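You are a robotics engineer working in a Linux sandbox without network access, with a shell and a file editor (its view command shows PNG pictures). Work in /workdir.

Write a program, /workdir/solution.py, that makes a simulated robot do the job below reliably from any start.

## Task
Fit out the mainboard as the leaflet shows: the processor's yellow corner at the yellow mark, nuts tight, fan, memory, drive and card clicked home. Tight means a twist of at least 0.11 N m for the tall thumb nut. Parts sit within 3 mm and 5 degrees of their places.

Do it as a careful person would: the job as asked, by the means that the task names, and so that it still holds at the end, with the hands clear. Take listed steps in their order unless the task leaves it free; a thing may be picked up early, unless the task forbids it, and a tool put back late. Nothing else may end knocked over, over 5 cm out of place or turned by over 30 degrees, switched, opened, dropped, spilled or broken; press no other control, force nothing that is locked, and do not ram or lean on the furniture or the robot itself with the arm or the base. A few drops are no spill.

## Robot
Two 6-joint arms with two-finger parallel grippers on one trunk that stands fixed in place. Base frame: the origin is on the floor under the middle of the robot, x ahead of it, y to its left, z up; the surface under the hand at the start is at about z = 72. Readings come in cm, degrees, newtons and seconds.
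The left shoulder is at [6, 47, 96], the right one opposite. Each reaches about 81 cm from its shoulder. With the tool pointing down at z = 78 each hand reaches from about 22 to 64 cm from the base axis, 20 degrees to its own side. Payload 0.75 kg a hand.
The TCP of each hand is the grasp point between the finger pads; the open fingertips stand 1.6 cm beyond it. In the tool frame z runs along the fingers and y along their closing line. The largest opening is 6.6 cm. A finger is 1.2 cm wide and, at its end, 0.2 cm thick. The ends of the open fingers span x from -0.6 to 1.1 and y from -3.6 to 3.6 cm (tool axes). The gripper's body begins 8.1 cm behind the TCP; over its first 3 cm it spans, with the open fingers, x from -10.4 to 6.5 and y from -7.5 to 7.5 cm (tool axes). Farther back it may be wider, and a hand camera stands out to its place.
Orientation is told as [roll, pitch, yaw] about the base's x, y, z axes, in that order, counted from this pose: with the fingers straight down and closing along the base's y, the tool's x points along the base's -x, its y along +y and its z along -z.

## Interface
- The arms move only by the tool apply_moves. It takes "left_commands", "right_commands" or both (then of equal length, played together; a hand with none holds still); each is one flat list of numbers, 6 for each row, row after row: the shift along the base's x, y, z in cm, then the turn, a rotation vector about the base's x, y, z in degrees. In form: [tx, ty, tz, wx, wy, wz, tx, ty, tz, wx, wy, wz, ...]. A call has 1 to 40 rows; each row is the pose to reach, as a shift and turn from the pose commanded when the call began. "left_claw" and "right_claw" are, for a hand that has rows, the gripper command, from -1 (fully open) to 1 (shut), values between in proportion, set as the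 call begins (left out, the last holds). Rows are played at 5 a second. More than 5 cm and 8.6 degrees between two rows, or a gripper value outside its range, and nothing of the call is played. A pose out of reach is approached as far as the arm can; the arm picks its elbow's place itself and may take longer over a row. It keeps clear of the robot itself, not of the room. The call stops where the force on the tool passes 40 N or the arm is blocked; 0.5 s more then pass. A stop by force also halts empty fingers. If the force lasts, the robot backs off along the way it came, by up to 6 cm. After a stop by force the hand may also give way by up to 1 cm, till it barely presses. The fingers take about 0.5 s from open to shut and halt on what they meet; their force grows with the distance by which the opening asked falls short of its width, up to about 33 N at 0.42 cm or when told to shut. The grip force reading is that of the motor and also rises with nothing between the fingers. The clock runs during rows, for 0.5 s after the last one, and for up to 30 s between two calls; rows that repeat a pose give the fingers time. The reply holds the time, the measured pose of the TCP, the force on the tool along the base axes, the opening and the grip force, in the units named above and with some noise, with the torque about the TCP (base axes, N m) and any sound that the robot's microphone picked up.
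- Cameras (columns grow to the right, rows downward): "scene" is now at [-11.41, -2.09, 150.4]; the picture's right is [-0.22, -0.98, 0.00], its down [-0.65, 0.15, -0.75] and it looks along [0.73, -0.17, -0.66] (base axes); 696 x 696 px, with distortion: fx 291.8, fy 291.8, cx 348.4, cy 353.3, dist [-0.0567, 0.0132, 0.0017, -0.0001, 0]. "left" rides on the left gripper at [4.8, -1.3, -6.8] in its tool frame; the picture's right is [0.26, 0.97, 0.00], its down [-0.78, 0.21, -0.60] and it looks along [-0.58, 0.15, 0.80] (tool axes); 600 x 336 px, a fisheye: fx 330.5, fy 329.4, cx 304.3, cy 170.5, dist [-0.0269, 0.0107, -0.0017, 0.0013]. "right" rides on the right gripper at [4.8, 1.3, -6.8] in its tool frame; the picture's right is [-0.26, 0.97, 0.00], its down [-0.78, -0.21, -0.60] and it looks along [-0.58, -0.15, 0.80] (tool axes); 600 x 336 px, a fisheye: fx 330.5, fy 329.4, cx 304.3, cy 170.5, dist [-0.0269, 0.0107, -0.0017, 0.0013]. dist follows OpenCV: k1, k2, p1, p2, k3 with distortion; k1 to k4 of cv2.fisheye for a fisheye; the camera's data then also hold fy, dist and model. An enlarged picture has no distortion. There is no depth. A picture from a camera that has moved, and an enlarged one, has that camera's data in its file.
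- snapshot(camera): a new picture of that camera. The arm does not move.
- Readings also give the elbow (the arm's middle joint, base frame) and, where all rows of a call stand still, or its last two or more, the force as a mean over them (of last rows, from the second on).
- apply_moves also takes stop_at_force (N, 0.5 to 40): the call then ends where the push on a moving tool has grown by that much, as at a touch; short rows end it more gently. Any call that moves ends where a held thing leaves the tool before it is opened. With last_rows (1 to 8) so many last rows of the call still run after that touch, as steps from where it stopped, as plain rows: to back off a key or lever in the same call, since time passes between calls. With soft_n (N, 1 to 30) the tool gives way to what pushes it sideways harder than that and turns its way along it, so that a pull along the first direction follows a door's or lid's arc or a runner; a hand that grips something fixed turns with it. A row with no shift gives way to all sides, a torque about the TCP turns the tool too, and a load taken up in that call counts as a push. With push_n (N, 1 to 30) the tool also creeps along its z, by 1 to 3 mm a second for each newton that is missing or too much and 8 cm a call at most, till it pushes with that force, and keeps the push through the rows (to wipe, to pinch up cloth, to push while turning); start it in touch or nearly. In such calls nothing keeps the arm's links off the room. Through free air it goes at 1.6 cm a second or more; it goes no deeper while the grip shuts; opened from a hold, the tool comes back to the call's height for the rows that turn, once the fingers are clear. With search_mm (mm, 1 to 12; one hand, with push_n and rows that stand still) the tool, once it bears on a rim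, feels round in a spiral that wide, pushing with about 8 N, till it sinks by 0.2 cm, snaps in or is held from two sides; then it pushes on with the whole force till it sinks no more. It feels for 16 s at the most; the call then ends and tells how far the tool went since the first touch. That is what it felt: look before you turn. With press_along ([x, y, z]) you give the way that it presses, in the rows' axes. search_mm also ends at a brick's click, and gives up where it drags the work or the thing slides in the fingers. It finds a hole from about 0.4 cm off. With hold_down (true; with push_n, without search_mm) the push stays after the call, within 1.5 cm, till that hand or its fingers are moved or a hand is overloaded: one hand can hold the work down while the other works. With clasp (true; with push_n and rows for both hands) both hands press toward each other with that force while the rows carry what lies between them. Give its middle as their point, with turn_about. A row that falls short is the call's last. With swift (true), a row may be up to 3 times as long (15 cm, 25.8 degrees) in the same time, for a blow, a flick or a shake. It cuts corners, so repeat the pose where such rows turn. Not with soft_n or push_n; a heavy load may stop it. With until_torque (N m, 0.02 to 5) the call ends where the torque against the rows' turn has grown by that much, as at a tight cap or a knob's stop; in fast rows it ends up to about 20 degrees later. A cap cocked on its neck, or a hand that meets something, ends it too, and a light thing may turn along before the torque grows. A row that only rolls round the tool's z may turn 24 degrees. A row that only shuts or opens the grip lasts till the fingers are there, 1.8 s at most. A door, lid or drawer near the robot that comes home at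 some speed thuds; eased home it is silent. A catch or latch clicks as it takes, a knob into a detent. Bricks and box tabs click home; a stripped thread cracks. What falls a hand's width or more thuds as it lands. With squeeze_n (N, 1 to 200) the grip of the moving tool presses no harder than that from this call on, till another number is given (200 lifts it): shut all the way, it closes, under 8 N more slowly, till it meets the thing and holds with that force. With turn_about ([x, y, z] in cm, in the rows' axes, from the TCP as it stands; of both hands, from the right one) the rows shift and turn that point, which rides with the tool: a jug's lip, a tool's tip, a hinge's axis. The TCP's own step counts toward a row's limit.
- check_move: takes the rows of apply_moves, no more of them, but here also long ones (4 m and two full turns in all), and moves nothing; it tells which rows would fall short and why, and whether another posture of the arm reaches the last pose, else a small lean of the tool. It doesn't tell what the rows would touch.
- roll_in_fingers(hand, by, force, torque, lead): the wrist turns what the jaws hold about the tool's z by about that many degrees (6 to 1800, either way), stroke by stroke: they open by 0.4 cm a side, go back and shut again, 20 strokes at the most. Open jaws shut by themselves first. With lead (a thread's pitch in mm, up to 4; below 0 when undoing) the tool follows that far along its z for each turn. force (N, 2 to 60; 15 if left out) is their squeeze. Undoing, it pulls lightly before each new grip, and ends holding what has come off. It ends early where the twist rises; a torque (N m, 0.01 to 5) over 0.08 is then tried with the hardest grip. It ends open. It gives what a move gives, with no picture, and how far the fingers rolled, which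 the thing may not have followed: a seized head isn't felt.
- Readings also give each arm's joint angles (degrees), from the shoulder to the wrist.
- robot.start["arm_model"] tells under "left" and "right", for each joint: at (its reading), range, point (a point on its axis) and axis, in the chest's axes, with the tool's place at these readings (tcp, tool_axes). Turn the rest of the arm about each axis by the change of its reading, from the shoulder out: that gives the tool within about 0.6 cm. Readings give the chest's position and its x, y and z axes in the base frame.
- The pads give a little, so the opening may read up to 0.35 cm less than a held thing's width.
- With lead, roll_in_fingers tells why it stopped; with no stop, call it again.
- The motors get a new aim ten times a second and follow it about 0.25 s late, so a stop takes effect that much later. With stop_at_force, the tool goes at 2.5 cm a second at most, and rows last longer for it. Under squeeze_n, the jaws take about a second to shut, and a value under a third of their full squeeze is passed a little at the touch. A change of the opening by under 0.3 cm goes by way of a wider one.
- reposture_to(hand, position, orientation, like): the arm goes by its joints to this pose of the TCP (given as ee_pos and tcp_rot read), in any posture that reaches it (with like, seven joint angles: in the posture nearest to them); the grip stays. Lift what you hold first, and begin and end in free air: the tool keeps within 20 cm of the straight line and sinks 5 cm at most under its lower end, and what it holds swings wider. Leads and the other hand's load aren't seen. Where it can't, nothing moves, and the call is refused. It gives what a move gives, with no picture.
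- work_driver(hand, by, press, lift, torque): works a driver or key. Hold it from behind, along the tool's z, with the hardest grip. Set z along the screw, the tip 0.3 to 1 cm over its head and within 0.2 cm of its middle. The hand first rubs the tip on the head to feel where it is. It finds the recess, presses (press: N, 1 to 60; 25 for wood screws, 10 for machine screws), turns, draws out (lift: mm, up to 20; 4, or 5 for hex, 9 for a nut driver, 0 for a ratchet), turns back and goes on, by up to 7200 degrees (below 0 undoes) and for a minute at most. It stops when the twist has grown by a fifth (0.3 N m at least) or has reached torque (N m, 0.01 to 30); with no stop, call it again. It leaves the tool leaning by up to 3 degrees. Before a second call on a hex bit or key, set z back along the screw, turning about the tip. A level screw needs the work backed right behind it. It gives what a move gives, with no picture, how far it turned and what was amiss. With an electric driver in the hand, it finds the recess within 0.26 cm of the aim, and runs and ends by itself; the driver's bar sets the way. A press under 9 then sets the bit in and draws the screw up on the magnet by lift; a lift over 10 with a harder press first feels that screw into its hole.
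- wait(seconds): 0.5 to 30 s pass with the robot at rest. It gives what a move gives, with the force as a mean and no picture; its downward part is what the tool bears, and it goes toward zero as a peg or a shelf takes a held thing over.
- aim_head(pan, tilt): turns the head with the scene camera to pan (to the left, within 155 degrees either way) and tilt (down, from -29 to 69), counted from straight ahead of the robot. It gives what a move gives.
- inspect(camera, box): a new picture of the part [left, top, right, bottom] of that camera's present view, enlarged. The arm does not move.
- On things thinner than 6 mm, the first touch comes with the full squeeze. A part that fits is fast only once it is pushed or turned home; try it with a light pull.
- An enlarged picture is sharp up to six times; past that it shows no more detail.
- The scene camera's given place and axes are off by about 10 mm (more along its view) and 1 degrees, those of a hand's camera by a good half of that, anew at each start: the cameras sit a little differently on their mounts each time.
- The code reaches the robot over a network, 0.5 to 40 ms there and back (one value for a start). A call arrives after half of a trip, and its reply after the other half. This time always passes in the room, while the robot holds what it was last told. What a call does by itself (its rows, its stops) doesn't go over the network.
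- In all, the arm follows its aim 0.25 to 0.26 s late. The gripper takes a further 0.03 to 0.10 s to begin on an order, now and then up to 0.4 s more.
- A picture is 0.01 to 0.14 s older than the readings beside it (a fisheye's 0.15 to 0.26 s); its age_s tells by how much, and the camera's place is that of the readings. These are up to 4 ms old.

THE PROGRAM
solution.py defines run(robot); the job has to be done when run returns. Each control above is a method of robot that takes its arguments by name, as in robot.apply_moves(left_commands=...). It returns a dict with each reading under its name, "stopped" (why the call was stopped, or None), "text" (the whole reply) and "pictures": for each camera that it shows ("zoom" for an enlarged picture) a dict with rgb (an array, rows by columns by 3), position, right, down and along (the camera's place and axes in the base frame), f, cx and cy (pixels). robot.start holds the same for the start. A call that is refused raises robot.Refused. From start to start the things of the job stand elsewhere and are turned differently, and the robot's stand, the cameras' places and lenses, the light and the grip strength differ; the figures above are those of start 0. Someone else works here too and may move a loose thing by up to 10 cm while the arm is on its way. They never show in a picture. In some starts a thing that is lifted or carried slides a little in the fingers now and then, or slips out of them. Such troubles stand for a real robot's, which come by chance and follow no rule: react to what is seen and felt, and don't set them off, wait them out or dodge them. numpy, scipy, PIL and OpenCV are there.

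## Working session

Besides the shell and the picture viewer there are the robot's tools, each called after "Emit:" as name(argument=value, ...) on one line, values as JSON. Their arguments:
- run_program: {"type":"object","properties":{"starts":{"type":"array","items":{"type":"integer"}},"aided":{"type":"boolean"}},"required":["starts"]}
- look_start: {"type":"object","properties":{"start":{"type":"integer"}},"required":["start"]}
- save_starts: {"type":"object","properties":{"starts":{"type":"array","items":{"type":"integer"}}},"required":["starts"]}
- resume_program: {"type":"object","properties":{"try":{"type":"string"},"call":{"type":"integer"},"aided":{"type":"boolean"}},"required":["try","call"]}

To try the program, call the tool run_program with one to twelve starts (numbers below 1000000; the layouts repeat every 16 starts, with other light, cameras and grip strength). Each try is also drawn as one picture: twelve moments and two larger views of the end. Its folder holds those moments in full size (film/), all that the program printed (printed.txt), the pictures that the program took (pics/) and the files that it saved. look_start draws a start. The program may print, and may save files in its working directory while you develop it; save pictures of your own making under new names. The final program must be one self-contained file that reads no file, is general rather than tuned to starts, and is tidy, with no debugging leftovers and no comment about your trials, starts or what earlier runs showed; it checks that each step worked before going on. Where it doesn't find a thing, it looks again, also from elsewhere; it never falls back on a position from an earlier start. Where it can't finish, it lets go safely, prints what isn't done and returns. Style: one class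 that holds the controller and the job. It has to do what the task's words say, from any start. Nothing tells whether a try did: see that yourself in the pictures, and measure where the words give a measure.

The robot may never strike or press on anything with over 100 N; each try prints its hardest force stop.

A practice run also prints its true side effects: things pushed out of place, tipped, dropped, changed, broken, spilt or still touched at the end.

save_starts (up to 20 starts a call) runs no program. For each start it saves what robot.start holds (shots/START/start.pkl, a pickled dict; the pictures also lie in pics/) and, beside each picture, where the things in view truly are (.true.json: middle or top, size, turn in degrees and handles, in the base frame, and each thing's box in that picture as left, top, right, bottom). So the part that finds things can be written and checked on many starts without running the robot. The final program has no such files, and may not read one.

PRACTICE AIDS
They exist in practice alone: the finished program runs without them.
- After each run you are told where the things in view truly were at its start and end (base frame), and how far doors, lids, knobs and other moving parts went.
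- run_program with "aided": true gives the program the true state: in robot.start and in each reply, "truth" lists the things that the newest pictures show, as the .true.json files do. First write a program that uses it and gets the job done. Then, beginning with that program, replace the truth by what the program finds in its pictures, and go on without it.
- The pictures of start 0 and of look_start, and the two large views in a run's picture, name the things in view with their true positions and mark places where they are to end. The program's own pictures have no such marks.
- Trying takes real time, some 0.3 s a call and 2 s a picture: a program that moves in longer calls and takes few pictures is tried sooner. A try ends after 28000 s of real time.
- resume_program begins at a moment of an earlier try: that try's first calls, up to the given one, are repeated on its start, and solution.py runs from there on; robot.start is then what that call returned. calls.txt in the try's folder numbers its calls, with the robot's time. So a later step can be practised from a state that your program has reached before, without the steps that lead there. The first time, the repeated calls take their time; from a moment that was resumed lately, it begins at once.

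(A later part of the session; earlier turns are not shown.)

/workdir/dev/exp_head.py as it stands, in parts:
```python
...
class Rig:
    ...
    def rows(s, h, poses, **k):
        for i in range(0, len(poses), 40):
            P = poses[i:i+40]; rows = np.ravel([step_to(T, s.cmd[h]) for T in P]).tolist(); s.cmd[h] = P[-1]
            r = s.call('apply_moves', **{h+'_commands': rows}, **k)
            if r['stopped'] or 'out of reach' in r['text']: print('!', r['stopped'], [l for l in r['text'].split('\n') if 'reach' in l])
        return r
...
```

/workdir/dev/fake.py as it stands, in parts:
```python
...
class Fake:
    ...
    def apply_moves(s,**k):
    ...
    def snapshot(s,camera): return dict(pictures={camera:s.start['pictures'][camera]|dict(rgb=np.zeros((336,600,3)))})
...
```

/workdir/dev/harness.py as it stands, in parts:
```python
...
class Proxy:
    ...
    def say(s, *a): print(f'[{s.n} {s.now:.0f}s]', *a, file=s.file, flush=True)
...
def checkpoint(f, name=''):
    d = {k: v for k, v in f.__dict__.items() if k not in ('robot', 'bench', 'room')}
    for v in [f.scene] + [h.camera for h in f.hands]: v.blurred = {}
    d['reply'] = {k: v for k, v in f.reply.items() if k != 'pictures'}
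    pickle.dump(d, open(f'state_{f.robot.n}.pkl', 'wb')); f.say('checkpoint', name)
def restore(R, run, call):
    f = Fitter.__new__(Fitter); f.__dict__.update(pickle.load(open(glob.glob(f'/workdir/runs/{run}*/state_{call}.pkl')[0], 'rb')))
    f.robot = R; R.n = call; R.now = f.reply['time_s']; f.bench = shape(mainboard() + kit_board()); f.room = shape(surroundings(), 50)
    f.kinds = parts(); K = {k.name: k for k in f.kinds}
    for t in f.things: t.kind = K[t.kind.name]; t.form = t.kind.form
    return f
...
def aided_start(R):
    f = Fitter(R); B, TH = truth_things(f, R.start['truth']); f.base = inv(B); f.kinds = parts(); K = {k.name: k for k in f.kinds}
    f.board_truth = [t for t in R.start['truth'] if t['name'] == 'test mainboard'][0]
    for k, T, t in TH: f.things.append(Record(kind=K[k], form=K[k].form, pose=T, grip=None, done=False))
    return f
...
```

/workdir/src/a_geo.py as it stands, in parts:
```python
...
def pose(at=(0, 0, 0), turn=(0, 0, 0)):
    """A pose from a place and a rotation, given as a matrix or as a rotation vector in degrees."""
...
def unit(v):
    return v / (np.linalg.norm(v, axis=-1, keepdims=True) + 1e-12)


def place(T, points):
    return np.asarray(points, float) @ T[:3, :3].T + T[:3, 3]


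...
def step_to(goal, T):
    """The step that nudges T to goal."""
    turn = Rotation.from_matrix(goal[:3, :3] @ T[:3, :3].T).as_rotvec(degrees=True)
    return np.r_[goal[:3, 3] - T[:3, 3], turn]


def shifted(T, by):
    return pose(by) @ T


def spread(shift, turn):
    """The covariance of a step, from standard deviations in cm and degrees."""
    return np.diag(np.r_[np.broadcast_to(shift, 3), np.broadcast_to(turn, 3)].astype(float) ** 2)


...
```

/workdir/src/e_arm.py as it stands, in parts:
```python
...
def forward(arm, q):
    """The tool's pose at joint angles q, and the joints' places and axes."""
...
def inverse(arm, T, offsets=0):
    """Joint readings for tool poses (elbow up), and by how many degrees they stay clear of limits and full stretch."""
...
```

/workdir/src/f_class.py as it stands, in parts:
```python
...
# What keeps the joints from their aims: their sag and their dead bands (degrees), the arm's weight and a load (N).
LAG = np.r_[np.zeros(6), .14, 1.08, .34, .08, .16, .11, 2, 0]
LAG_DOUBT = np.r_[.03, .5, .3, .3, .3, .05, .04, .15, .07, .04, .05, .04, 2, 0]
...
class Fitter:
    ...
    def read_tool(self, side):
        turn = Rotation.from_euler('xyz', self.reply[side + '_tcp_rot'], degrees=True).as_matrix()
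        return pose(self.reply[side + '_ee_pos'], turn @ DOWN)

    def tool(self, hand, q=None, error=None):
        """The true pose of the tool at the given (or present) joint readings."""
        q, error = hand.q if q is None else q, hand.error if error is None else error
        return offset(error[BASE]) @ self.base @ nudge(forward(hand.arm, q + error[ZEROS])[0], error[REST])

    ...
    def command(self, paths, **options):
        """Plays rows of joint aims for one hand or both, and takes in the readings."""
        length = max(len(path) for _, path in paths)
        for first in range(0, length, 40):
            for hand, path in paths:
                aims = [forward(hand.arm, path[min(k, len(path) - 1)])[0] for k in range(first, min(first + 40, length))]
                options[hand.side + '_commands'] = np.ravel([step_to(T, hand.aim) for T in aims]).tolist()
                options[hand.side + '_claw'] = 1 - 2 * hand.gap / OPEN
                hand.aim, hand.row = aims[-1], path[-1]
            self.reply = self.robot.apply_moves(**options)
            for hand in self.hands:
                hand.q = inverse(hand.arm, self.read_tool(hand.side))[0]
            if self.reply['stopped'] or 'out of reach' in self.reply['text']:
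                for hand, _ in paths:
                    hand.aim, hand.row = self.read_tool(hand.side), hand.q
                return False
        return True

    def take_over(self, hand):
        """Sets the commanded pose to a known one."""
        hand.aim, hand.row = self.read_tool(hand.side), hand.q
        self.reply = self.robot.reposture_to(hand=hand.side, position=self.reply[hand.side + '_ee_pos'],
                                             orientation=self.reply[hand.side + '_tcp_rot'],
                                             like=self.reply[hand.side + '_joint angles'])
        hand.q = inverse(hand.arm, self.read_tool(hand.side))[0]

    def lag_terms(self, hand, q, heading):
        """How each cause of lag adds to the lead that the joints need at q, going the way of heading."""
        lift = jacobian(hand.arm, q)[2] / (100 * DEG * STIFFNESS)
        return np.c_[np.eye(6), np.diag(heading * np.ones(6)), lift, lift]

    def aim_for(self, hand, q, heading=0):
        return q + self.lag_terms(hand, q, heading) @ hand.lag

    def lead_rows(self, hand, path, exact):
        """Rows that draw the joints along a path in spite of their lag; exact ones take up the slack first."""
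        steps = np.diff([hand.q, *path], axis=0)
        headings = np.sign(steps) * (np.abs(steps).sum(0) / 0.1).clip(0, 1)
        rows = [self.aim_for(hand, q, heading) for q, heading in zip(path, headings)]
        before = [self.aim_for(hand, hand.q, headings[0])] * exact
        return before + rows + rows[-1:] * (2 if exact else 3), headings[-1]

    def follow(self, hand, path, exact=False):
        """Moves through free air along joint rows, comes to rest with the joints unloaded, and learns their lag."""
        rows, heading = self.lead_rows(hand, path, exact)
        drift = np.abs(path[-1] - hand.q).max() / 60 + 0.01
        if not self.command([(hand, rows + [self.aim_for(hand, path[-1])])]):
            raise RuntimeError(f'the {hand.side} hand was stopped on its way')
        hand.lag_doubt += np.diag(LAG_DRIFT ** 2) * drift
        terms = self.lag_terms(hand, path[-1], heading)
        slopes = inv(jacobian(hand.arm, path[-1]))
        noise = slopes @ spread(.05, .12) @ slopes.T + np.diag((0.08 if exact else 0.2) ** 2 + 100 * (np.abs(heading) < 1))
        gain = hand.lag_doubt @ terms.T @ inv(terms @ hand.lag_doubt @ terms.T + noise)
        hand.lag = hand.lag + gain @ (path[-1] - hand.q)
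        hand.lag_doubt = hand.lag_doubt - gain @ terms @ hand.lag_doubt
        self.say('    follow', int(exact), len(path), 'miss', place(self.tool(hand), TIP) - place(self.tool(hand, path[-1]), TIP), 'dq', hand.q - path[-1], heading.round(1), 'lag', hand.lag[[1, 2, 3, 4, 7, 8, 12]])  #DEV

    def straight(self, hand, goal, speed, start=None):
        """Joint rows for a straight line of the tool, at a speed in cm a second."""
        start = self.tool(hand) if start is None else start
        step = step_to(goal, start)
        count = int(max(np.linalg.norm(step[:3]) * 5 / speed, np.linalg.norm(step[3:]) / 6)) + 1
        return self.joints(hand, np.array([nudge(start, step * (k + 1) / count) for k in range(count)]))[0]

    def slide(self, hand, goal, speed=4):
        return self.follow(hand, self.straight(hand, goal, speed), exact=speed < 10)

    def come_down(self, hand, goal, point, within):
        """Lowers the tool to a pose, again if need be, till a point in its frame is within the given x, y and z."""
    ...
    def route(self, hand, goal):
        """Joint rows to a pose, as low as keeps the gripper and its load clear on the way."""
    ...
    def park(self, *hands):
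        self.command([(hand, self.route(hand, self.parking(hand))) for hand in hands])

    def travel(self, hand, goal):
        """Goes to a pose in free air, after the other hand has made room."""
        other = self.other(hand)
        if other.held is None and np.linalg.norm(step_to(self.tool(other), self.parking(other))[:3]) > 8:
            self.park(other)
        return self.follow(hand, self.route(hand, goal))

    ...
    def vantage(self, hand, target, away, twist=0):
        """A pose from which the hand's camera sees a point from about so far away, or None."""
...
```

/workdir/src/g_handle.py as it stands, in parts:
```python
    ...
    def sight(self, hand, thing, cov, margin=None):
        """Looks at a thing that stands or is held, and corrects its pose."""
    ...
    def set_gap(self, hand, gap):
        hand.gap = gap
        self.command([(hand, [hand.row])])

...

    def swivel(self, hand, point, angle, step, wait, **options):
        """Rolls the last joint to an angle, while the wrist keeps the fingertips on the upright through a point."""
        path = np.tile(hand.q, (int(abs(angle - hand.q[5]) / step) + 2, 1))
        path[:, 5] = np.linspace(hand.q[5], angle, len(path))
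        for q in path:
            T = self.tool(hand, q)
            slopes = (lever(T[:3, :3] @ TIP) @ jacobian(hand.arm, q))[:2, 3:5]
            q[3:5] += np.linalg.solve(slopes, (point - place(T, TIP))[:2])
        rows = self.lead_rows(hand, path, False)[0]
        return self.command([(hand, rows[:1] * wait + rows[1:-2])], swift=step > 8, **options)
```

```bash
cd /workdir; cat runs/020*/log.txt | cut -c1-220 | grep -v checkp
```

```text
[97 194s]     follow 1 3 miss [-0.08  0.14  0.09] dq [ 0.02 -0.48  0.75 -0.08 -0.28 -0.03] [-0. -1. -1. -0.  1. -0.] lag [-1.28 -0.44  0.04  0.13  1.29  0.29  2.08]
[97 194s] [ 0.26 -0.34 -0.91]
[98 196s]     follow 0 8 miss [ 0.13 -0.13  0.08] dq [-0.04  0.13 -0.38  0.03  0.07 -0.3 ] [ 1.  1.  1. -1. -1.  1.] lag [-1.37 -0.32  0.1   0.12  1.28  0.3   1.84]
[99 196s] learn 0.77 2235 [-0.14  0.03  0.06 -0.58  0.22  0.62]
[99 196s] sight nut True 0.7 366 [-0.05  0.    0.07  0.58  0.37 -1.41]
[101 200s] learn 0.64 1598 [ 0.01 -0.15  0.2  -1.08 -0.6   1.05]
[101 200s] sight nut True 0.66 181 [ 0.09  0.04 -0.15  0.54 -0.16 -1.24]
[101 200s] [-0.37  5.3   4.76]
[102 202s]     follow 1 3 miss [-0.03 -0.15  0.14] dq [ 0.03 -0.02 -0.27  0.44  0.2  -0.28] [ 1.  1.  1. -1. -1.  1.] lag [-1.31 -0.22 -0.04  0.09  1.29  0.31  1.96]
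[103 204s]     follow 1 1 miss [ 0.02 -0.11  0.23] dq [ 0.01 -0.21 -0.04  0.14 -0.07 -0.1 ] [-0.3 -1.   1.  -1.   1.   1. ] lag [-1.22 -0.21 -0.06  0.11  1.21  0.32  1.87]
[104 205s]     follow 1 2 miss [0.02 0.03 0.01] dq [ 0.01 -0.01 -0.02 -0.22  0.11  0.22] [-0.1  1.   1.  -1.  -1.   1. ] lag [-1.21 -0.2  -0.04  0.09  1.21  0.32  1.95]
[105 211s] turn [  55.07   35.13   90.41   -3.04   28.9  -150.38] [-0.01 -0.09  3.02] [0.09, 0.09, 0.11] 1.68 10.5
[106 211s] [([39.4, 2.6, 78.8], -21.0), ([40.0, -2.7, 75.6], -89.0)]
[107 215s] back [ 55.07  35.14  90.3   -5.    29.61 149.6 ] [-0.07  0.05  2.98]
[108 222s] turn [  55.03   35.01   90.17   -3.05   29.35 -150.22] [ 0.05 -0.09  3.21] [-0.14, -0.06, 0.09] 1.65 10.5
[109 222s] [([39.4, 2.6, 78.8], 54.0), ([40.0, -2.7, 75.6], -89.0)]
[110 226s] back [ 55.03  35.    90.12  -5.42  29.77 150.22] [0.09 0.03 3.2 ]
[111 231s] turn [  55.01   34.86   89.96   -2.68   30.1  -150.11] [-0.04 -0.05  3.36] [-0.08, 0.0, 0.04] 1.54 10.9
[112 231s] [([39.4, 2.6, 78.7], 118.0), ([40.0, -2.7, 75.6], -89.0)]
[113 235s] back [ 54.95  34.86  89.83  -4.77  30.34 149.56] [ 0.07 -0.01  3.42]
[114 239s] apply_moves ['stopped in row 19 (left hand): the held thing left the tool; the commanded pose is now the measured one']
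[114 239s] turn [ 55.09  34.31  89.79  -1.53  29.88 -93.5 ] [-0.14 -0.18  3.91] [0.24, 0.24, 0.06] 0.0 18.5
[115 239s] [([39.4, 2.6, 78.7], 12.0), ([40.0, -2.7, 75.6], -89.0)]
[116 243s] back [ 54.93  33.99  86.97  -2.7   35.01 147.38] [-0.04 -0.56  5.25]
[117 250s] turn [  54.69   33.92   85.89   -0.24   37.47 -151.8 ] [-0.12 -0.38  5.61] [-0.26, -0.09, 0.03] 0.01 14.8
[118 250s] [([39.4, 2.6, 78.7], 14.0), ([40.0, -2.7, 75.6], -89.0)]
[119 255s] back [ 54.45  33.84  82.42  -0.82  42.58 148.42] [ 0.04 -0.65  7.09]
[120 261s] turn [  54.33   33.8    81.17    0.9    45.61 -151.1 ] [-0.18 -0.36  7.5 ] [-0.13, -0.2, -0.04] 0.0 9.8
[121 261s] [([39.4, 2.6, 78.7], 14.0), ([40.0, -2.7, 75.6], -89.0)]
[122 265s] back [ 54.26  33.74  77.41  -0.    50.54 148.9 ] [-0.03 -0.72  9.26]
[123 272s] turn [  54.05   33.76   76.21    1.32   53.12 -150.97] [-0.08 -0.39  9.69] [-0.28, -0.19, 0.0] 0.0 14.4
[124 272s] [([39.4, 2.6, 78.7], 14.0), ([40.0, -2.7, 75.6], -89.0)]
[125 276s] back [ 53.86  33.95  72.22   0.77  58.13 148.96] [ 0.03 -0.64 11.41]
[126 282s] turn [  53.66   34.21   70.62    2.19   61.12 -150.43] [-0.12 -0.33 11.85] [-0.23, -0.22, 0.01] 0.0 0.0
[127 282s] [([39.4, 2.6, 78.7], 14.0), ([40.0, -2.7, 75.6], -89.0)]
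[128 286s] back [ 53.5   34.76  66.01   1.61  66.3  149.27] [-0.01 -0.59 13.64]
[129 292s] turn [  53.35   35.4    63.78    2.84   69.35 -150.2 ] [-0.08 -0.41 14.11] [-0.25, -0.29, 0.04] 0.02 13.5
[130 292s] [([39.4, 2.6, 78.7], 14.0), ([40.0, -2.7, 75.6], -89.0)]
[131 297s] back [ 53.07  36.6   58.62   2.52  74.87 149.37] [-0.02 -0.54 15.63]
```

```bash
cd /workdir; cat > solution.py <<'E'
exec(open('/workdir/dev/harness.py').read())
def run(robot):
    R=Proxy(robot); f=aided_start(R); h=f.right
    def probe(name):
        out=[]
        for d in (-1,1):
            path=f.straight(h,shifted(A,(-d*.5,0,d*1.5)),4); rows=[np.array(p) for p in path]; f.command([(h,rows+rows[-1:]*3)]); out.append((h.q-path[-1],step_to(f.read_tool('right'),h.aim)))
        f.say(name,'mean dq',(out[0][0]+out[1][0])/2,'half',(out[0][0]-out[1][0])/2,'cart',(out[0][1]+out[1][1])/2)
    try:
        A=f.vantage(h,BOARD_TOP*Z,19,0); f.park(*f.hands); f.command([(h,f.route(h,A))]); probe('start'); probe('start')
        f.take_over(h); f.say(f.reply['text'][-200:]); probe('reposture'); probe('reposture')
        f.command([(h,f.straight(h,shifted(A,(0,0,-3)),2))],stop_at_force=.5); probe('stop down'); probe('stop down')
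        f.command([(h,f.straight(h,shifted(A,(0,0,5)),2))],stop_at_force=.5); probe('stop up'); probe('stop up')
        f.take_over(h); probe('reposture')
        f.command([(h,f.straight(h,shifted(A,(0,0,-3)),2))]); f.take_over(h); probe('reposture after down')
    except Exception: traceback.print_exc()
E
```

```text
(no output)
```

Emit:
run_program(starts=[3], aided=true)

```text
start 3: the program ran to its end; ended at 51 s after 28 calls; force stops 0; side effects: none; picture: runs/021_start3/film.png
truly, at the start (base frame, cm): processor middle [37.0, 16.0, 74.4], turned -90.0 degrees; finned heatsink middle [45.8, 36.6, 74.5], turned -30.0 degrees; tall thumb nut middle [32.5, 12.5, 75.1], turned 167.0 degrees; tall thumb nut middle [25.2, 19.0, 73.9], turned 167.0 degrees; tall thumb nut middle [31.6, 25.9, 75.1], turned 144.0 degrees; tall thumb nut middle [33.0, 37.1, 73.9], turned -74.0 degrees; white heatsink fan middle [45.5, 16.0, 73.9], turned -90.0 degrees; red memory stick middle [29.9, -26.5, 75.0], turned 180.0 degrees; red memory stick middle [34.9, -26.5, 75.0], turned 180.0 degrees; plug-in drive middle [32.5, -38.0, 75.0], turned -90.0 degrees; graphics card middle [43.8, -27.0, 76.7], turned -90.0 degrees; test mainboard middle [40.3, -3.0, 75.6], turned -90.0 degrees; blue kit board middle [38.5, -3.0, 73.2], turned -90.0 degrees; mainboard leaflet middle [64.3, 7.6, 85.7], turned -89.0 degrees
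truly, at the end (base frame, cm): processor middle [37.0, 16.0, 74.4], turned -90.0 degrees; finned heatsink middle [45.8, 36.6, 74.5], turned -30.0 degrees; tall thumb nut middle [32.5, 12.5, 75.1], turned 167.0 degrees; tall thumb nut middle [25.2, 19.0, 73.9], turned 167.0 degrees; tall thumb nut middle [31.6, 25.9, 75.1], turned 144.0 degrees; tall thumb nut middle [33.0, 37.1, 73.9], turned -74.0 degrees; white heatsink fan middle [45.5, 16.0, 73.9], turned -90.0 degrees; red memory stick middle [29.9, -26.5, 75.0], turned 180.0 degrees; red memory stick middle [34.9, -26.5, 75.0], turned 180.0 degrees; plug-in drive middle [32.5, -38.0, 75.0], turned -90.0 degrees; graphics card middle [43.8, -27.0, 76.7], turned -90.0 degrees; test mainboard middle [40.3, -3.0, 75.6], turned -90.0 degrees; blue kit board middle [38.5, -3.0, 73.2], turned -90.0 degrees; mainboard leaflet middle [64.3, 7.6, 85.7], turned -89.0 degrees; blue brush middle [27.0, 71.3, 72.3], turned -82.0 degrees; plastic spudger middle [31.0, 71.0, 72.2], turned -94.0 degrees
```

```bash
cd /workdir; cat runs/021*/log.txt | cut -c1-260 | grep -v checkp
```

```text
[4 12s] start mean dq [-0.35  0.46  0.92  1.24  0.15 -0.55] half [ 0.18 -1.22 -0.03  0.03  0.2   0.14] cart [-0.42 -0.41 -0.87 -0.51  1.86 -0.16]
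[6 16s] start mean dq [-0.31  0.21  1.19  1.08 -0.12 -0.52] half [ 0.05 -1.43  0.12 -0.03  0.02 -0.02] cart [-0.4  -0.42 -0.78 -0.41  1.59 -0.11]
[7 17s] 6, 42.7, 0.0, 64.9, 1.0, 75.3, 1.4]
right_elbow: [20.66, -27.08, 113.86]
chest position: [-0.01, 0.0, 96.01]
chest axes: [[1.0, 0.0, 0.0], [0.0, 1.0, 0.0], [0.0, 0.0, 1.0]]
head pan, tilt: [3.5, 51.8]
[9 21s] reposture mean dq [-0.04  1.78  0.63  0.18  0.09  0.05] half [ 0.09 -1.35  0.21  0.06  0.13  0.07] cart [-0.42 -0.53 -1.95 -1.91  1.62 -0.15]
[11 24s] reposture mean dq [-0.04  1.79  0.37 -0.09  0.2   0.08] half [ 0.05 -1.32  0.13  0.01  0.04  0.1 ] cart [-0.3  -0.51 -1.83 -1.94  1.33 -0.09]
[12 25s] apply_moves ["stopped in row 1 (right hand): the force on the tool changed by as much as was asked; the commanded pose now lies on the row's line, as far along as the tool got"]
[14 29s] stop down mean dq [ 0.12  0.8   0.26 -0.13 -0.11  0.1 ] half [ 0.12 -1.11  0.22  0.02  0.03  0.11] cart [-0.19 -0.14 -0.87 -0.84  0.47  0.05]
[16 32s] stop down mean dq [ 0.    0.49  0.07 -0.14 -0.16 -0.11] half [ 0.2  -1.37  0.06  0.03  0.31  0.19] cart [ 0.01 -0.07 -0.49 -0.41  0.13  0.15]
[17 33s] apply_moves ["stopped in row 1 (right hand): the force on the tool changed by as much as was asked; the commanded pose now lies on the row's line, as far along as the tool got"]
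[19 37s] stop up mean dq [-0.02  0.22  0.2  -0.14 -0.32  0.06] half [-0.   -1.37  0.05  0.02  0.12 -0.01] cart [ 0.05 -0.05 -0.3  -0.17 -0.06 -0.05]
[21 40s] stop up mean dq [ 0.    0.37  0.14 -0.14 -0.16 -0.06] half [ 0.09 -1.28  0.09  0.03  0.33  0.14] cart [-0.   -0.08 -0.41 -0.37  0.1   0.1 ]
[24 45s] reposture mean dq [-0.03  1.78  0.3  -0.15  0.42 -0.25] half [ 0.13 -1.3  -0.04 -0.04  0.14  0.15] cart [-0.31 -0.55 -1.79 -2.1   1.38  0.26]
[28 51s] reposture after down mean dq [-0.01  2.03  1.02  0.07 -0.4  -0.18] half [ 0.1  -0.82  0.07 -0.03 -0.1   0.11] cart [-0.47 -0.61 -2.38 -2.09  1.63  0.15]
```

```bash
cd /workdir; python3 - <<'E'
def sub(f,a,b,n=1):
    s=open(f).read(); assert a in s,(f,a); open(f,'w').write(s.replace(a,b) if n==0 else s.replace(a,b,n))
s=open('src/f_class.py').read()
a=s.index("            self.reply = self.robot.apply_moves(**options)"); b=s.index("    def lag_terms")
s=s[:a]+'''            self.take_in(self.robot.apply_moves(**options))
            stopped = self.reply['stopped'] or 'out of reach' in self.reply['text'] and 'out of reach'
            if stopped or 'push_n' in options:
                for hand, _ in paths:
                    self.take_over(hand)
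            if stopped:
                return stopped

    def take_in(self, reply):
        self.reply = reply
        for hand in self.hands:
            hand.q = inverse(hand.arm, self.read_tool(hand.side))[0]

    def take_over(self, hand):
        """Sets the commanded pose anew, to the one at which the arm rests where it is."""
        hand.row, before = self.aim_for(hand, hand.q), hand.q
        hand.aim = forward(hand.arm, hand.row)[0]
        turn = Rotation.from_matrix(hand.aim[:3, :3] @ DOWN).as_euler('xyz', degrees=True)
        self.take_in(self.robot.reposture_to(hand=hand.side, position=hand.aim[:3, 3].tolist(), orientation=turn.tolist(),
                                             like=self.reply[hand.side + '_joint angles']))
        self.say('took over', hand.q - before)  #DEV

'''+s[b:]
s=s.replace('''"""Plays rows of joint aims for one hand or both, and takes in the readings."""''','''"""Plays rows of joint aims for one hand or both; tells why they were stopped, if they were."""''')
s=s.replace('''        if not self.command([(hand, rows + [self.aim_for(hand, path[-1])])]):
            raise RuntimeError(f'the {hand.side} hand was stopped on its way')
''','''        stopped = self.command([(hand, rows + [self.aim_for(hand, path[-1])])])
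        if stopped:
            raise RuntimeError(stopped)
''')
s=s.replace("LAG = np.r_[np.zeros(6), .14, 1.08, .34, .08, .16, .11, 2, 0]","LAG = np.r_[0, -.7, np.zeros(4), .14, 1.2, .3, .08, .16, .11, 4, 0]")
open('src/f_class.py','w').write(s)
sub('src/g_handle.py','''    def swivel(self, hand, point, angle, step, wait, **options):''','''    def swivel(self, hand, point, angle, step, wait, **options):''')
sub('src/g_handle.py',"        rows = self.lead_rows(hand, path, False)[0]\n","        rows = [np.r_[hand.row[:3], row[3:]] for row in self.lead_rows(hand, path, False)[0]]\n")
E
cat > solution.py <<'E'
exec(open('/workdir/dev/harness.py').read())
def run(robot):
    R=Proxy(robot); f=restore(R,'020',104); h=f.left; t=f.things[2]
    def tr():
        x=[x for x in R.snapshot(camera='left')['truth'] if x['name'] in ('tall thumb nut','test mainboard')]
        return [(a['centre'],a['yaw']) for a in (x[0],x[-1])]
    try:
        p=t.pose[:3,3]
        def back(a):
            h.gap=2.5; f.swivel(h,p,a,22,3); f.say('back',h.q,place(f.tool(h),TIP)-p)
            if abs((place(f.tool(h),TIP)-p)[2]-2.85)>.25: f.come_down(h,shifted(f.tool(h),p+2.85*Z-place(f.tool(h),TIP)),TIP,(.25,.25,.15))
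        def rep(): f.say('turn',h.q,place(f.tool(h),TIP)-p,f.reply['left_wrist_torque'],f.reply['left_finger_gap'],f.reply['left_grip_force']); f.say(tr()); checkpoint(f)
        for k in range(12):
            h.gap=0; st=f.swivel(h,p,-150,22,5,until_torque=0.15,squeeze_n=12); rep()
            if st: break
            back(150)
        for tq in (.12,.2,.3,.5):
            back(30); h.gap=0; st=f.swivel(h,p,-30,2.5,4,until_torque=tq,squeeze_n=200); f.say(tq); rep()
    except Exception: traceback.print_exc()
E
```

```text
(no output)
```

Emit:
resume_program(try="020_start3", call=104, aided=true)

```text
start 3: the program ran to its end; ended at 366 s after 51 calls; force stops 0; side effects: mb nut0 is still touched; picture: runs/022_start3/film.png
truly, at the start (base frame, cm): processor middle [37.0, 16.0, 74.4], turned -90.0 degrees; finned heatsink middle [45.8, 36.6, 74.5], turned -30.0 degrees; tall thumb nut middle [32.5, 12.5, 75.1], turned 167.0 degrees; tall thumb nut middle [25.2, 19.0, 73.9], turned 167.0 degrees; tall thumb nut middle [31.6, 25.9, 75.1], turned 144.0 degrees; tall thumb nut middle [33.0, 37.1, 73.9], turned -74.0 degrees; white heatsink fan middle [45.5, 16.0, 73.9], turned -90.0 degrees; red memory stick middle [29.9, -26.5, 75.0], turned 180.0 degrees; red memory stick middle [34.9, -26.5, 75.0], turned 180.0 degrees; plug-in drive middle [32.5, -38.0, 75.0], turned -90.0 degrees; graphics card middle [43.8, -27.0, 76.7], turned -90.0 degrees; test mainboard middle [40.3, -3.0, 75.6], turned -90.0 degrees; blue kit board middle [38.5, -3.0, 73.2], turned -90.0 degrees; mainboard leaflet middle [64.3, 7.6, 85.7], turned -89.0 degrees
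truly, at the end (base frame, cm): finned heatsink middle [42.5, -1.3, 77.5], turned 91.0 degrees; tall thumb nut middle [39.5, 2.5, 78.4], turned 109.0 degrees; tall thumb nut middle [25.2, 19.0, 73.9], turned 167.0 degrees; tall thumb nut middle [31.6, 25.9, 75.1], turned 144.0 degrees; tall thumb nut middle [33.0, 37.1, 73.9], turned -74.0 degrees; white heatsink fan middle [45.5, 16.0, 73.9], turned -90.0 degrees; red memory stick middle [29.9, -26.5, 75.0], turned 180.0 degrees; red memory stick middle [34.9, -26.5, 75.0], turned 180.0 degrees; plug-in drive middle [32.5, -38.0, 75.0], turned -90.0 degrees; graphics card middle [43.8, -27.0, 76.7], turned -90.0 degrees; test mainboard middle [40.0, -2.8, 75.6], turned -89.0 degrees; blue kit board middle [38.5, -3.0, 73.2], turned -90.0 degrees; mainboard leaflet middle [64.3, 7.6, 85.7], turned -89.0 degrees; laptop battery middle [28.0, -64.0, 72.8], turned -89.0 degrees; solid state drive middle [37.0, -60.0, 72.7], turned -92.0 degrees; blue parts tray middle [32.5, -71.0, 72.9], turned -90.0 degrees
```

```bash
cd /workdir; cat runs/022*/log.txt | cut -c1-200 | grep -v checkp
```

```text
[105 211s] turn [  54.97   35.18   90.38   -3.76   29.24 -150.  ] [0.13 0.13 2.94] [-0.01, -0.14, -0.03] 1.58 10.8
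[106 211s] [([39.5, 2.7, 78.9], -19.0), ([40.0, -2.8, 75.6], -89.0)]
[107 215s] back [ 55.    35.15  90.4   -4.37  29.4  149.65] [-0.12  0.02  2.94]
[108 221s] turn [  54.99   35.04   90.29   -2.85   29.07 -150.06] [ 0.05 -0.11  3.15] [0.15, 0.13, 0.07] 1.62 10.4
[109 221s] [([39.4, 2.5, 78.8], 55.0), ([40.0, -2.8, 75.6], -89.0)]
[110 226s] back [ 55.02  35.01  90.41  -4.6   29.79 149.39] [-0.15  0.12  3.02]
[111 232s] turn [  55.     34.96   90.16   -2.92   29.41 -149.97] [ 0.05 -0.09  3.25] [-0.19, -0.08, 0.08] 1.61 11.1
[112 232s] [([39.4, 2.5, 78.7], 115.0), ([40.0, -2.8, 75.6], -89.0)]
[113 236s] back [ 55.05  34.94  90.28  -5.01  29.68 149.91] [-0.02  0.03  3.18]
[114 237s]     follow 1 1 miss [ 0.01  0.06 -0.19] dq [ 0.01  0.23 -0.07 -0.25  0.07  0.36] [-0.1  1.  -0.3 -0.3 -1.   0.3] lag [-1.27 -0.18 -0.04  0.08  1.19  0.33  1.97]
[115 239s]     follow 1 2 miss [ 0.1  -0.03  0.16] dq [-0.01 -0.13 -0.02 -0.27 -0.09  0.14] [-0.1 -1.  -1.   1.   1.  -1. ] lag [-1.23 -0.19  0.01  0.09  1.17  0.33  1.94]
[116 241s]     follow 1 2 miss [0.01 0.03 0.03] dq [-0.01 -0.06  0.05 -0.1   0.03  0.18] [ 0.1  1.   1.   1.  -1.  -0.4] lag [-1.21 -0.2   0.02  0.09  1.17  0.33  1.95]
[117 246s] turn [  55.04   35.27   89.97   -3.14   29.39 -149.92] [ 0.08 -0.13  3.07] [-0.24, -0.09, 0.1] 1.64 10.7
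[118 246s] [([39.4, 2.5, 78.7], 174.0), ([40.0, -2.8, 75.6], -89.0)]
[119 250s] back [ 55.08  35.22  90.01  -5.42  30.14 150.25] [-0.    0.11  2.99]
[120 257s] turn [  55.18   35.1    90.02   -3.61   29.69 -149.75] [-0.01 -0.08  3.16] [-0.3, -0.25, -0.04] 1.58 10.4
[121 257s] [([39.4, 2.5, 78.6], -123.0), ([40.0, -2.8, 75.6], -89.0)]
[122 261s] back [ 55.13  35.14  90.07  -6.02  30.04 150.2 ] [0.07 0.13 3.06]
[123 268s] turn [  55.02   34.66   89.97   -3.61   29.92 -149.59] [ 0.17 -0.05  3.58] [-0.3, -0.03, 0.05] 1.38 10.6
[124 268s] [([39.4, 2.5, 78.6], -27.0), ([40.0, -2.8, 75.6], -89.0)]
[125 273s] back [ 55.05  34.7   90.04  -5.02  30.52 150.3 ] [-0.04  0.09  3.43]
[126 274s]     follow 1 1 miss [ 0.01 -0.05 -0.1 ] dq [-0.07  0.23 -0.28  0.46  0.2  -0.36] [ 0.2  1.  -1.  -0.7 -1.   0.9] lag [-1.26 -0.15  0.02  0.07  1.16  0.32  1.99]
[127 281s] turn [  55.     35.57   89.45   -2.73   30.26 -150.01] [ 0.02 -0.1   2.95] [-0.21, -0.17, 0.03] 1.59 9.5
[128 281s] [([39.4, 2.5, 78.5], 26.0), ([40.0, -2.8, 75.6], -89.0)]
[129 285s] back [ 55.11  35.56  89.5   -5.07  30.77 150.27] [-0.07  0.05  2.87]
[130 291s] turn [  55.15   35.38   89.61   -3.45   30.17 -150.06] [ 0.01 -0.09  3.06] [-0.21, -0.19, -0.06] 1.57 10.5
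[131 291s] [([39.4, 2.5, 78.4], 88.0), ([40.0, -2.7, 75.6], -89.0)]
[132 295s] back [ 55.14  35.31  89.68  -5.39  30.75 149.88] [-0.06  0.1   3.01]
[133 301s] turn [  55.07   35.     89.5    -3.64   30.72 -149.32] [ 0.1  -0.01  3.41] [-0.26, -0.09, 0.07] 1.37 10.9
[134 301s] [([39.4, 2.5, 78.4], -162.0), ([40.0, -2.8, 75.6], -89.0)]
[135 305s] back [ 55.08  35.06  89.62  -5.29  31.46 150.21] [-0.1   0.24  3.18]
[136 306s]     follow 1 1 miss [-0.04  0.08 -0.03] dq [-0.06 -0.05  0.13  0.25  0.04 -0.48] [ 0.7  1.  -1.  -0.5 -0.6  1. ] lag [-1.26 -0.18  0.01  0.08  1.16  0.32  1.97]
[137 313s] turn [  55.94   35.76   89.37   -3.     32.46 -149.77] [-1.1   0.08  2.5 ] [0.41, 0.24, -0.06] 0.01 18.1
[138 313s] [([39.5, 2.5, 78.4], 127.0), ([40.0, -2.8, 75.6], -89.0)]
[139 318s] back [ 55.36  35.75  88.95  -9.22  30.92 149.76] [0.59 0.14 3.03]
[140 321s] apply_moves ['stopped in row 15 (left hand): the held thing left the tool; the commanded pose is now the measured one']
[141 322s] took over [-0.02 -0.01 -0.02  0.3   0.07 -0.37]
[141 322s] turn [ 55.25  35.23  88.63  -4.42  29.11 -27.19] [ 0.29 -0.45  3.69] [-0.05, -0.13, -0.05] 0.04 0.2
[142 322s] [([39.5, 2.5, 78.4], 124.0), ([40.0, -2.8, 75.6], -89.0)]
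[143 324s] back [55.12 35.05 88.61 -6.29 30.84 30.04] [0.19 0.08 3.65]
[144 326s]     follow 1 2 miss [ 0.02  0.08 -0.02] dq [-0.03  0.02 -0.07 -0.13  0.28  0.22] [ 1.  1.  1. -1. -1.  1.] lag [-1.25 -0.17  0.01  0.03  1.16  0.32  2.06]
[145 334s] 0.12
[145 334s] turn [ 55.05  35.78  88.95  -4.21  29.53 -29.41] [0.16 0.06 2.91] [-0.08, 0.22, 0.16] 1.54 23.3
[146 334s] [([39.5, 2.5, 78.4], 117.0), ([40.0, -2.8, 75.6], -89.0)]
[147 336s] back [55.32 35.82 88.84 -5.12 29.79 29.77] [-0.2  -0.17  2.9 ]
[148 346s] 0.2
[148 346s] turn [ 55.1   35.7   88.93  -4.61  29.75 -29.08] [0.17 0.11 2.97] [-0.15, 0.15, 0.1] 1.51 23.2
[149 346s] [([39.5, 2.5, 78.4], 113.0), ([40.0, -2.8, 75.6], -89.0)]
[150 348s] back [55.27 35.73 88.91 -6.06 29.88 30.42] [-0.02 -0.    2.95]
[151 358s] 0.3
[151 358s] turn [ 55.06  35.65  88.94  -4.21  29.75 -29.52] [0.14 0.09 3.01] [-0.36, -0.11, 0.06] 1.53 23.0
[152 358s] [([39.5, 2.5, 78.4], 111.0), ([40.0, -2.8, 75.6], -89.0)]
[153 360s] back [55.25 35.64 88.93 -5.05 29.7  29.91] [-0.15 -0.16  3.03]
[154 366s] 0.5
[154 366s] turn [ 55.1   35.6   88.87  -4.04  29.54 -30.42] [ 0.16 -0.07  3.13] [-0.15, -0.17, -0.07] 1.48 23.0
[155 366s] [([39.5, 2.5, 78.4], 109.0), ([40.0, -2.8, 75.6], -89.0)]
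```

```bash
cd /workdir; cat > solution.py <<'E'
exec(open('/workdir/dev/harness.py').read())
def run(robot):
    R=Proxy(robot); f=restore(R,'022',155); h=f.left; t=f.things[2]
    def tr():
        x=[x for x in R.snapshot(camera='left')['truth'] if x['name'] in ('tall thumb nut','test mainboard')]
        return [(a['centre'],a['yaw']) for a in (x[0],x[-1])]
    def tz(): return round(float(np.dot(f.reply['left_wrist_torque'],f.read_tool('left')[:3,2])),3)
    def steps(name,n=7,d=5):
        out=[]
        for k in range(n):
            f.command([(h,[h.row-[0,0,0,0,0,d]])]); out.append(tz())
        f.say(name,out,f.reply['left_finger_gap'],f.reply['left_grip_force'],place(f.tool(h),TIP)-p,tr())
    try:
        p=t.pose[:3,3]
        h.gap=2.5; f.swivel(h,p,20,22,1); steps('open')
        f.swivel(h,p,20,22,1); f.set_gap(h,0); steps('shut')
        h.gap=2.5; f.swivel(h,p,20,22,1); f.set_gap(h,1.1); steps('1.1')
        h.gap=2.7; f.swivel(h,p,20,22,1); f.come_down(h,shifted(f.tool(h),p+1.9*Z-place(f.tool(h),TIP)),TIP,(.25,.25,.15)); f.set_gap(h,0); steps('deep')
        h.gap=2.9; f.swivel(h,p,0,22,1); f.slide(h,shifted(f.tool(h),3*Z)); f.command([(h,[np.r_[h.row[:5],v] for v in np.arange(20,161,20)])])
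        for step in (40,-64):
            t0=f.reply['time_s']; a=h.row[5]
            try: f.command([(h,[np.r_[h.row[:5],a-step*k] for k in range(1,320//abs(step)+1)])],swift=True); f.say(step,f.reply['time_s']-t0,h.q)
            except R.Refused as e: f.say(e); break
    except Exception: traceback.print_exc()
E
```

```text
(no output)
```

Emit:
resume_program(try="022_start3", call=155, aided=true)

```text
start 3: the program ran to its end; ended at 402 s after 44 calls; force stops 0; side effects: none; picture: runs/023_start3/film.png
truly, at the start (base frame, cm): processor middle [37.0, 16.0, 74.4], turned -90.0 degrees; finned heatsink middle [45.8, 36.6, 74.5], turned -30.0 degrees; tall thumb nut middle [32.5, 12.5, 75.1], turned 167.0 degrees; tall thumb nut middle [25.2, 19.0, 73.9], turned 167.0 degrees; tall thumb nut middle [31.6, 25.9, 75.1], turned 144.0 degrees; tall thumb nut middle [33.0, 37.1, 73.9], turned -74.0 degrees; white heatsink fan middle [45.5, 16.0, 73.9], turned -90.0 degrees; red memory stick middle [29.9, -26.5, 75.0], turned 180.0 degrees; red memory stick middle [34.9, -26.5, 75.0], turned 180.0 degrees; plug-in drive middle [32.5, -38.0, 75.0], turned -90.0 degrees; graphics card middle [43.8, -27.0, 76.7], turned -90.0 degrees; test mainboard middle [40.3, -3.0, 75.6], turned -90.0 degrees; blue kit board middle [38.5, -3.0, 73.2], turned -90.0 degrees; mainboard leaflet middle [64.3, 7.6, 85.7], turned -89.0 degrees
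truly, at the end (base frame, cm): finned heatsink middle [42.5, -1.3, 77.5], turned 91.0 degrees; tall thumb nut middle [39.5, 2.5, 78.4], turned 107.0 degrees; tall thumb nut middle [25.2, 19.0, 73.9], turned 167.0 degrees; tall thumb nut middle [31.6, 25.9, 75.1], turned 144.0 degrees; tall thumb nut middle [33.0, 37.1, 73.9], turned -74.0 degrees; white heatsink fan middle [45.5, 16.0, 73.9], turned -90.0 degrees; red memory stick middle [29.9, -26.5, 75.0], turned 180.0 degrees; red memory stick middle [34.9, -26.5, 75.0], turned 180.0 degrees; plug-in drive middle [32.5, -38.0, 75.0], turned -90.0 degrees; graphics card middle [43.8, -27.0, 76.7], turned -90.0 degrees; test mainboard middle [40.0, -2.8, 75.6], turned -89.0 degrees; blue kit board middle [38.5, -3.0, 73.2], turned -90.0 degrees; mainboard leaflet middle [64.3, 7.6, 85.7], turned -89.0 degrees; laptop battery middle [28.0, -64.0, 72.8], turned -89.0 degrees; solid state drive middle [37.0, -60.0, 72.7], turned -92.0 degrees; blue parts tray middle [32.5, -71.0, 72.9], turned -90.0 degrees
```

```bash
cd /workdir; cat runs/023*/log.txt | cut -c1-300 | grep -v checkp
```

```text
[164 373s] open [0.034, 0.023, 0.073, 0.037, -0.065, 0.071, -0.113] 2.51 0.2 [0.03 0.14 3.08] [([39.5, 2.5, 78.4], 109.0), ([40.0, -2.8, 75.6], -89.0)]
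[174 381s] shut [-0.136, 0.056, -0.082, -0.049, -0.23, -0.137, -0.044] 1.49 23.0 [0.11 0.07 3.08] [([39.5, 2.5, 78.4], 108.0), ([40.0, -2.8, 75.6], -89.0)]
[184 388s] 1.1 [-0.17, -0.024, -0.014, -0.017, -0.021, -0.042, -0.137] 1.48 14.0 [0.1  0.14 3.1 ] [([39.5, 2.5, 78.4], 108.0), ([40.0, -2.8, 75.6], -89.0)]
[186 391s]     follow 1 2 miss [-0.05 -0.02  0.05] dq [ 0.01 -0.09  0.07  0.24 -0.02 -0.36] [ 1.  1.  1. -1. -1.  1.] lag [-1.22 -0.19  0.01  0.03  1.16  0.32  2.04]
[195 397s] deep [-0.03, 0.02, -0.129, -0.201, -0.136, -0.233, -0.396] 1.57 22.7 [0.15 0.15 1.97] [([39.5, 2.5, 78.4], 107.0), ([40.0, -2.8, 75.6], -89.0)]
[197 400s]     follow 1 4 miss [-0.    0.06  0.17] dq [-0.06 -0.27  0.11  0.17  0.13 -0.27] [-0.1 -1.  -1.   1.   1.  -1. ] lag [-1.09 -0.21  0.01 -0.    1.12  0.33  2.14]
[198 402s] row 1 steps farther than a row can; nothing moved
```

```bash
cd /workdir; cat > solution.py <<'E'
exec(open('/workdir/dev/harness.py').read())
def run(robot):
    R=Proxy(robot); f=restore(R,'022',155); h=f.left; t=f.things[2]
    def tr():
        x=[x for x in R.snapshot(camera='left')['truth'] if x['name'] in ('tall thumb nut','test mainboard')]
        return [(a['centre'],a['yaw']) for a in (x[0],x[-1])]
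    def tz(): return round(float(np.dot(f.reply['left_wrist_torque'],f.read_tool('left')[:3,2])),3)
    def steps(name,n=8,d=4):
        out=[]; lag=[]
        for k in range(n):
            f.command([(h,[h.row-[0,0,0,0,0,d]])]); out.append(tz()); lag.append(h.q[5]-h.row[5])
        f.say(name,out,np.mean(out),np.array(lag),f.reply['left_finger_gap'],f.reply['left_grip_force'],place(f.tool(h),TIP)-p)
    try:
        h.gap=2.6; f.set_gap(h,2.6); f.slide(h,shifted(f.tool(h),2*Z))
        y=unit(f.tool(h)[:3,1]*[1,1,0]); G=pose((0,0,0),np.c_[np.cross(y,-Z),y,-Z]); t.pose=shifted(np.eye(4),(-.4,5.3,4.5))
        f.travel(h,shifted(G,t.pose[:3,3]+4.8*Z-place(G,TIP))); f.sight(h,t,spread(.1,1),3); p=t.pose[:3,3]; f.say(p)
        f.come_down(h,shifted(G,p+2.9*Z-place(G,TIP)),TIP,(.2,.2,.2)); a=h.q[5]
        steps('open'); f.swivel(h,p,a,22,1); f.set_gap(h,0); steps('shut'); f.say(tr())
        for gap,tq in ((2.6,.02),(2.6,.04),(0,.04),(0,.07),(0,.1),(0,.13),(0,.16)):
            h.gap=2.6; f.swivel(h,p,a,22,1); f.set_gap(h,gap); st=f.swivel(h,p,a-40,5,1,until_torque=tq); f.say(gap,tq,st,h.q[5]-a,tz())
        f.say(tr())
        h.gap=2.6; f.swivel(h,p,a,22,1); f.come_down(h,shifted(G,p+2.9*Z-place(G,(.05,0,1.5))),TIP,(.2,.2,.2))
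        f.take_in(R.roll_in_fingers(hand='left',by=60,force=30,torque=0.15,lead=0.7)); f.say(tr())
    except Exception: traceback.print_exc()
E
```

```text
(no output)
```

Emit:
resume_program(try="022_start3", call=155, aided=true)

```text
start 3: the program ran to its end; ended at 473 s after 51 calls; force stops 0; side effects: mb cooler is still touched; mb nut0 is still touched; picture: runs/024_start3/film.png
truly, at the start (base frame, cm): processor middle [37.0, 16.0, 74.4], turned -90.0 degrees; finned heatsink middle [45.8, 36.6, 74.5], turned -30.0 degrees; tall thumb nut middle [32.5, 12.5, 75.1], turned 167.0 degrees; tall thumb nut middle [25.2, 19.0, 73.9], turned 167.0 degrees; tall thumb nut middle [31.6, 25.9, 75.1], turned 144.0 degrees; tall thumb nut middle [33.0, 37.1, 73.9], turned -74.0 degrees; white heatsink fan middle [45.5, 16.0, 73.9], turned -90.0 degrees; red memory stick middle [29.9, -26.5, 75.0], turned 180.0 degrees; red memory stick middle [34.9, -26.5, 75.0], turned 180.0 degrees; plug-in drive middle [32.5, -38.0, 75.0], turned -90.0 degrees; graphics card middle [43.8, -27.0, 76.7], turned -90.0 degrees; test mainboard middle [40.3, -3.0, 75.6], turned -90.0 degrees; blue kit board middle [38.5, -3.0, 73.2], turned -90.0 degrees; mainboard leaflet middle [64.3, 7.6, 85.7], turned -89.0 degrees
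truly, at the end (base frame, cm): finned heatsink middle [42.5, -1.2, 77.6], turned 91.0 degrees; tall thumb nut middle [39.5, 2.5, 78.4], turned 102.0 degrees; tall thumb nut middle [25.2, 19.0, 73.9], turned 167.0 degrees; tall thumb nut middle [31.6, 25.9, 75.1], turned 144.0 degrees; tall thumb nut middle [33.0, 37.1, 73.9], turned -74.0 degrees; white heatsink fan middle [45.5, 16.0, 73.9], turned -90.0 degrees; red memory stick middle [29.9, -26.5, 75.0], turned 180.0 degrees; red memory stick middle [34.9, -26.5, 75.0], turned 180.0 degrees; plug-in drive middle [32.5, -38.0, 75.0], turned -90.0 degrees; graphics card middle [43.8, -27.0, 76.7], turned -90.0 degrees; test mainboard middle [40.0, -2.7, 75.6], turned -89.0 degrees; blue kit board middle [38.5, -3.0, 73.2], turned -90.0 degrees; mainboard leaflet middle [64.3, 7.6, 85.7], turned -89.0 degrees; laptop battery middle [28.0, -64.0, 72.8], turned -89.0 degrees; solid state drive middle [37.0, -60.0, 72.7], turned -92.0 degrees; blue parts tray middle [32.5, -71.0, 72.9], turned -90.0 degrees
```

```bash
cd /workdir; cat runs/024*/log.txt | cut -c1-300 | grep -v 'checkp\|follow'
```

```text
[159 371s] learn 0.73 1897 [ 0.1  -0.02  0.08 -0.65 -0.44 -0.21]
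[159 371s] sight nut True 0.69 270 [ 0.02 -0.07 -0.13  0.69  0.35  0.01]
[159 371s] [-0.38  5.23  4.37]
[168 380s] open [-0.023, -0.019, -0.044, 0.026, -0.029, 0.003, 0.023, -0.028] -0.011375 [ 0.28  0.35  0.34  0.38  0.3   0.24  0.3  -0.01] 2.59 0.0 [ 0.24 -0.09  3.05]
[178 388s] shut [-0.079, -0.152, -0.143, -0.157, -0.164, -0.029, -0.035, -0.115] -0.10924999999999999 [0.5  0.69 1.08 0.84 0.97 0.31 0.41 0.52] 1.48 23.3 [-0.08 -0.18  3.  ]
[179 388s] [([39.5, 2.5, 78.4], 107.0), ([40.0, -2.8, 75.6], -89.0)]
[182 395s] 2.6 0.02 None -39.87395331516058 0.004
[185 400s] 2.6 0.04 None -39.5931351068819 -0.05
[188 407s] 0 0.04 None -39.61420442931447 -0.12
[191 414s] 0 0.07 None -39.57606980601095 -0.12
[194 421s] 0 0.1 None -39.4659570298593 -0.117
[197 427s] 0 0.13 None -39.59219478947969 -0.12
[200 434s] 0 0.16 None -39.46283993063662 -0.09
[201 434s] [([39.5, 2.5, 78.4], 103.0), ([40.0, -2.8, 75.6], -89.0)]
[205 473s] roll_in_fingers ['fingers rolled: 26.0', 'strokes: 2', 'stopped: the grip shut on nothing']
[206 473s] [([39.5, 2.5, 78.4], 102.0), ([40.0, -2.7, 75.6], -89.0)]
```

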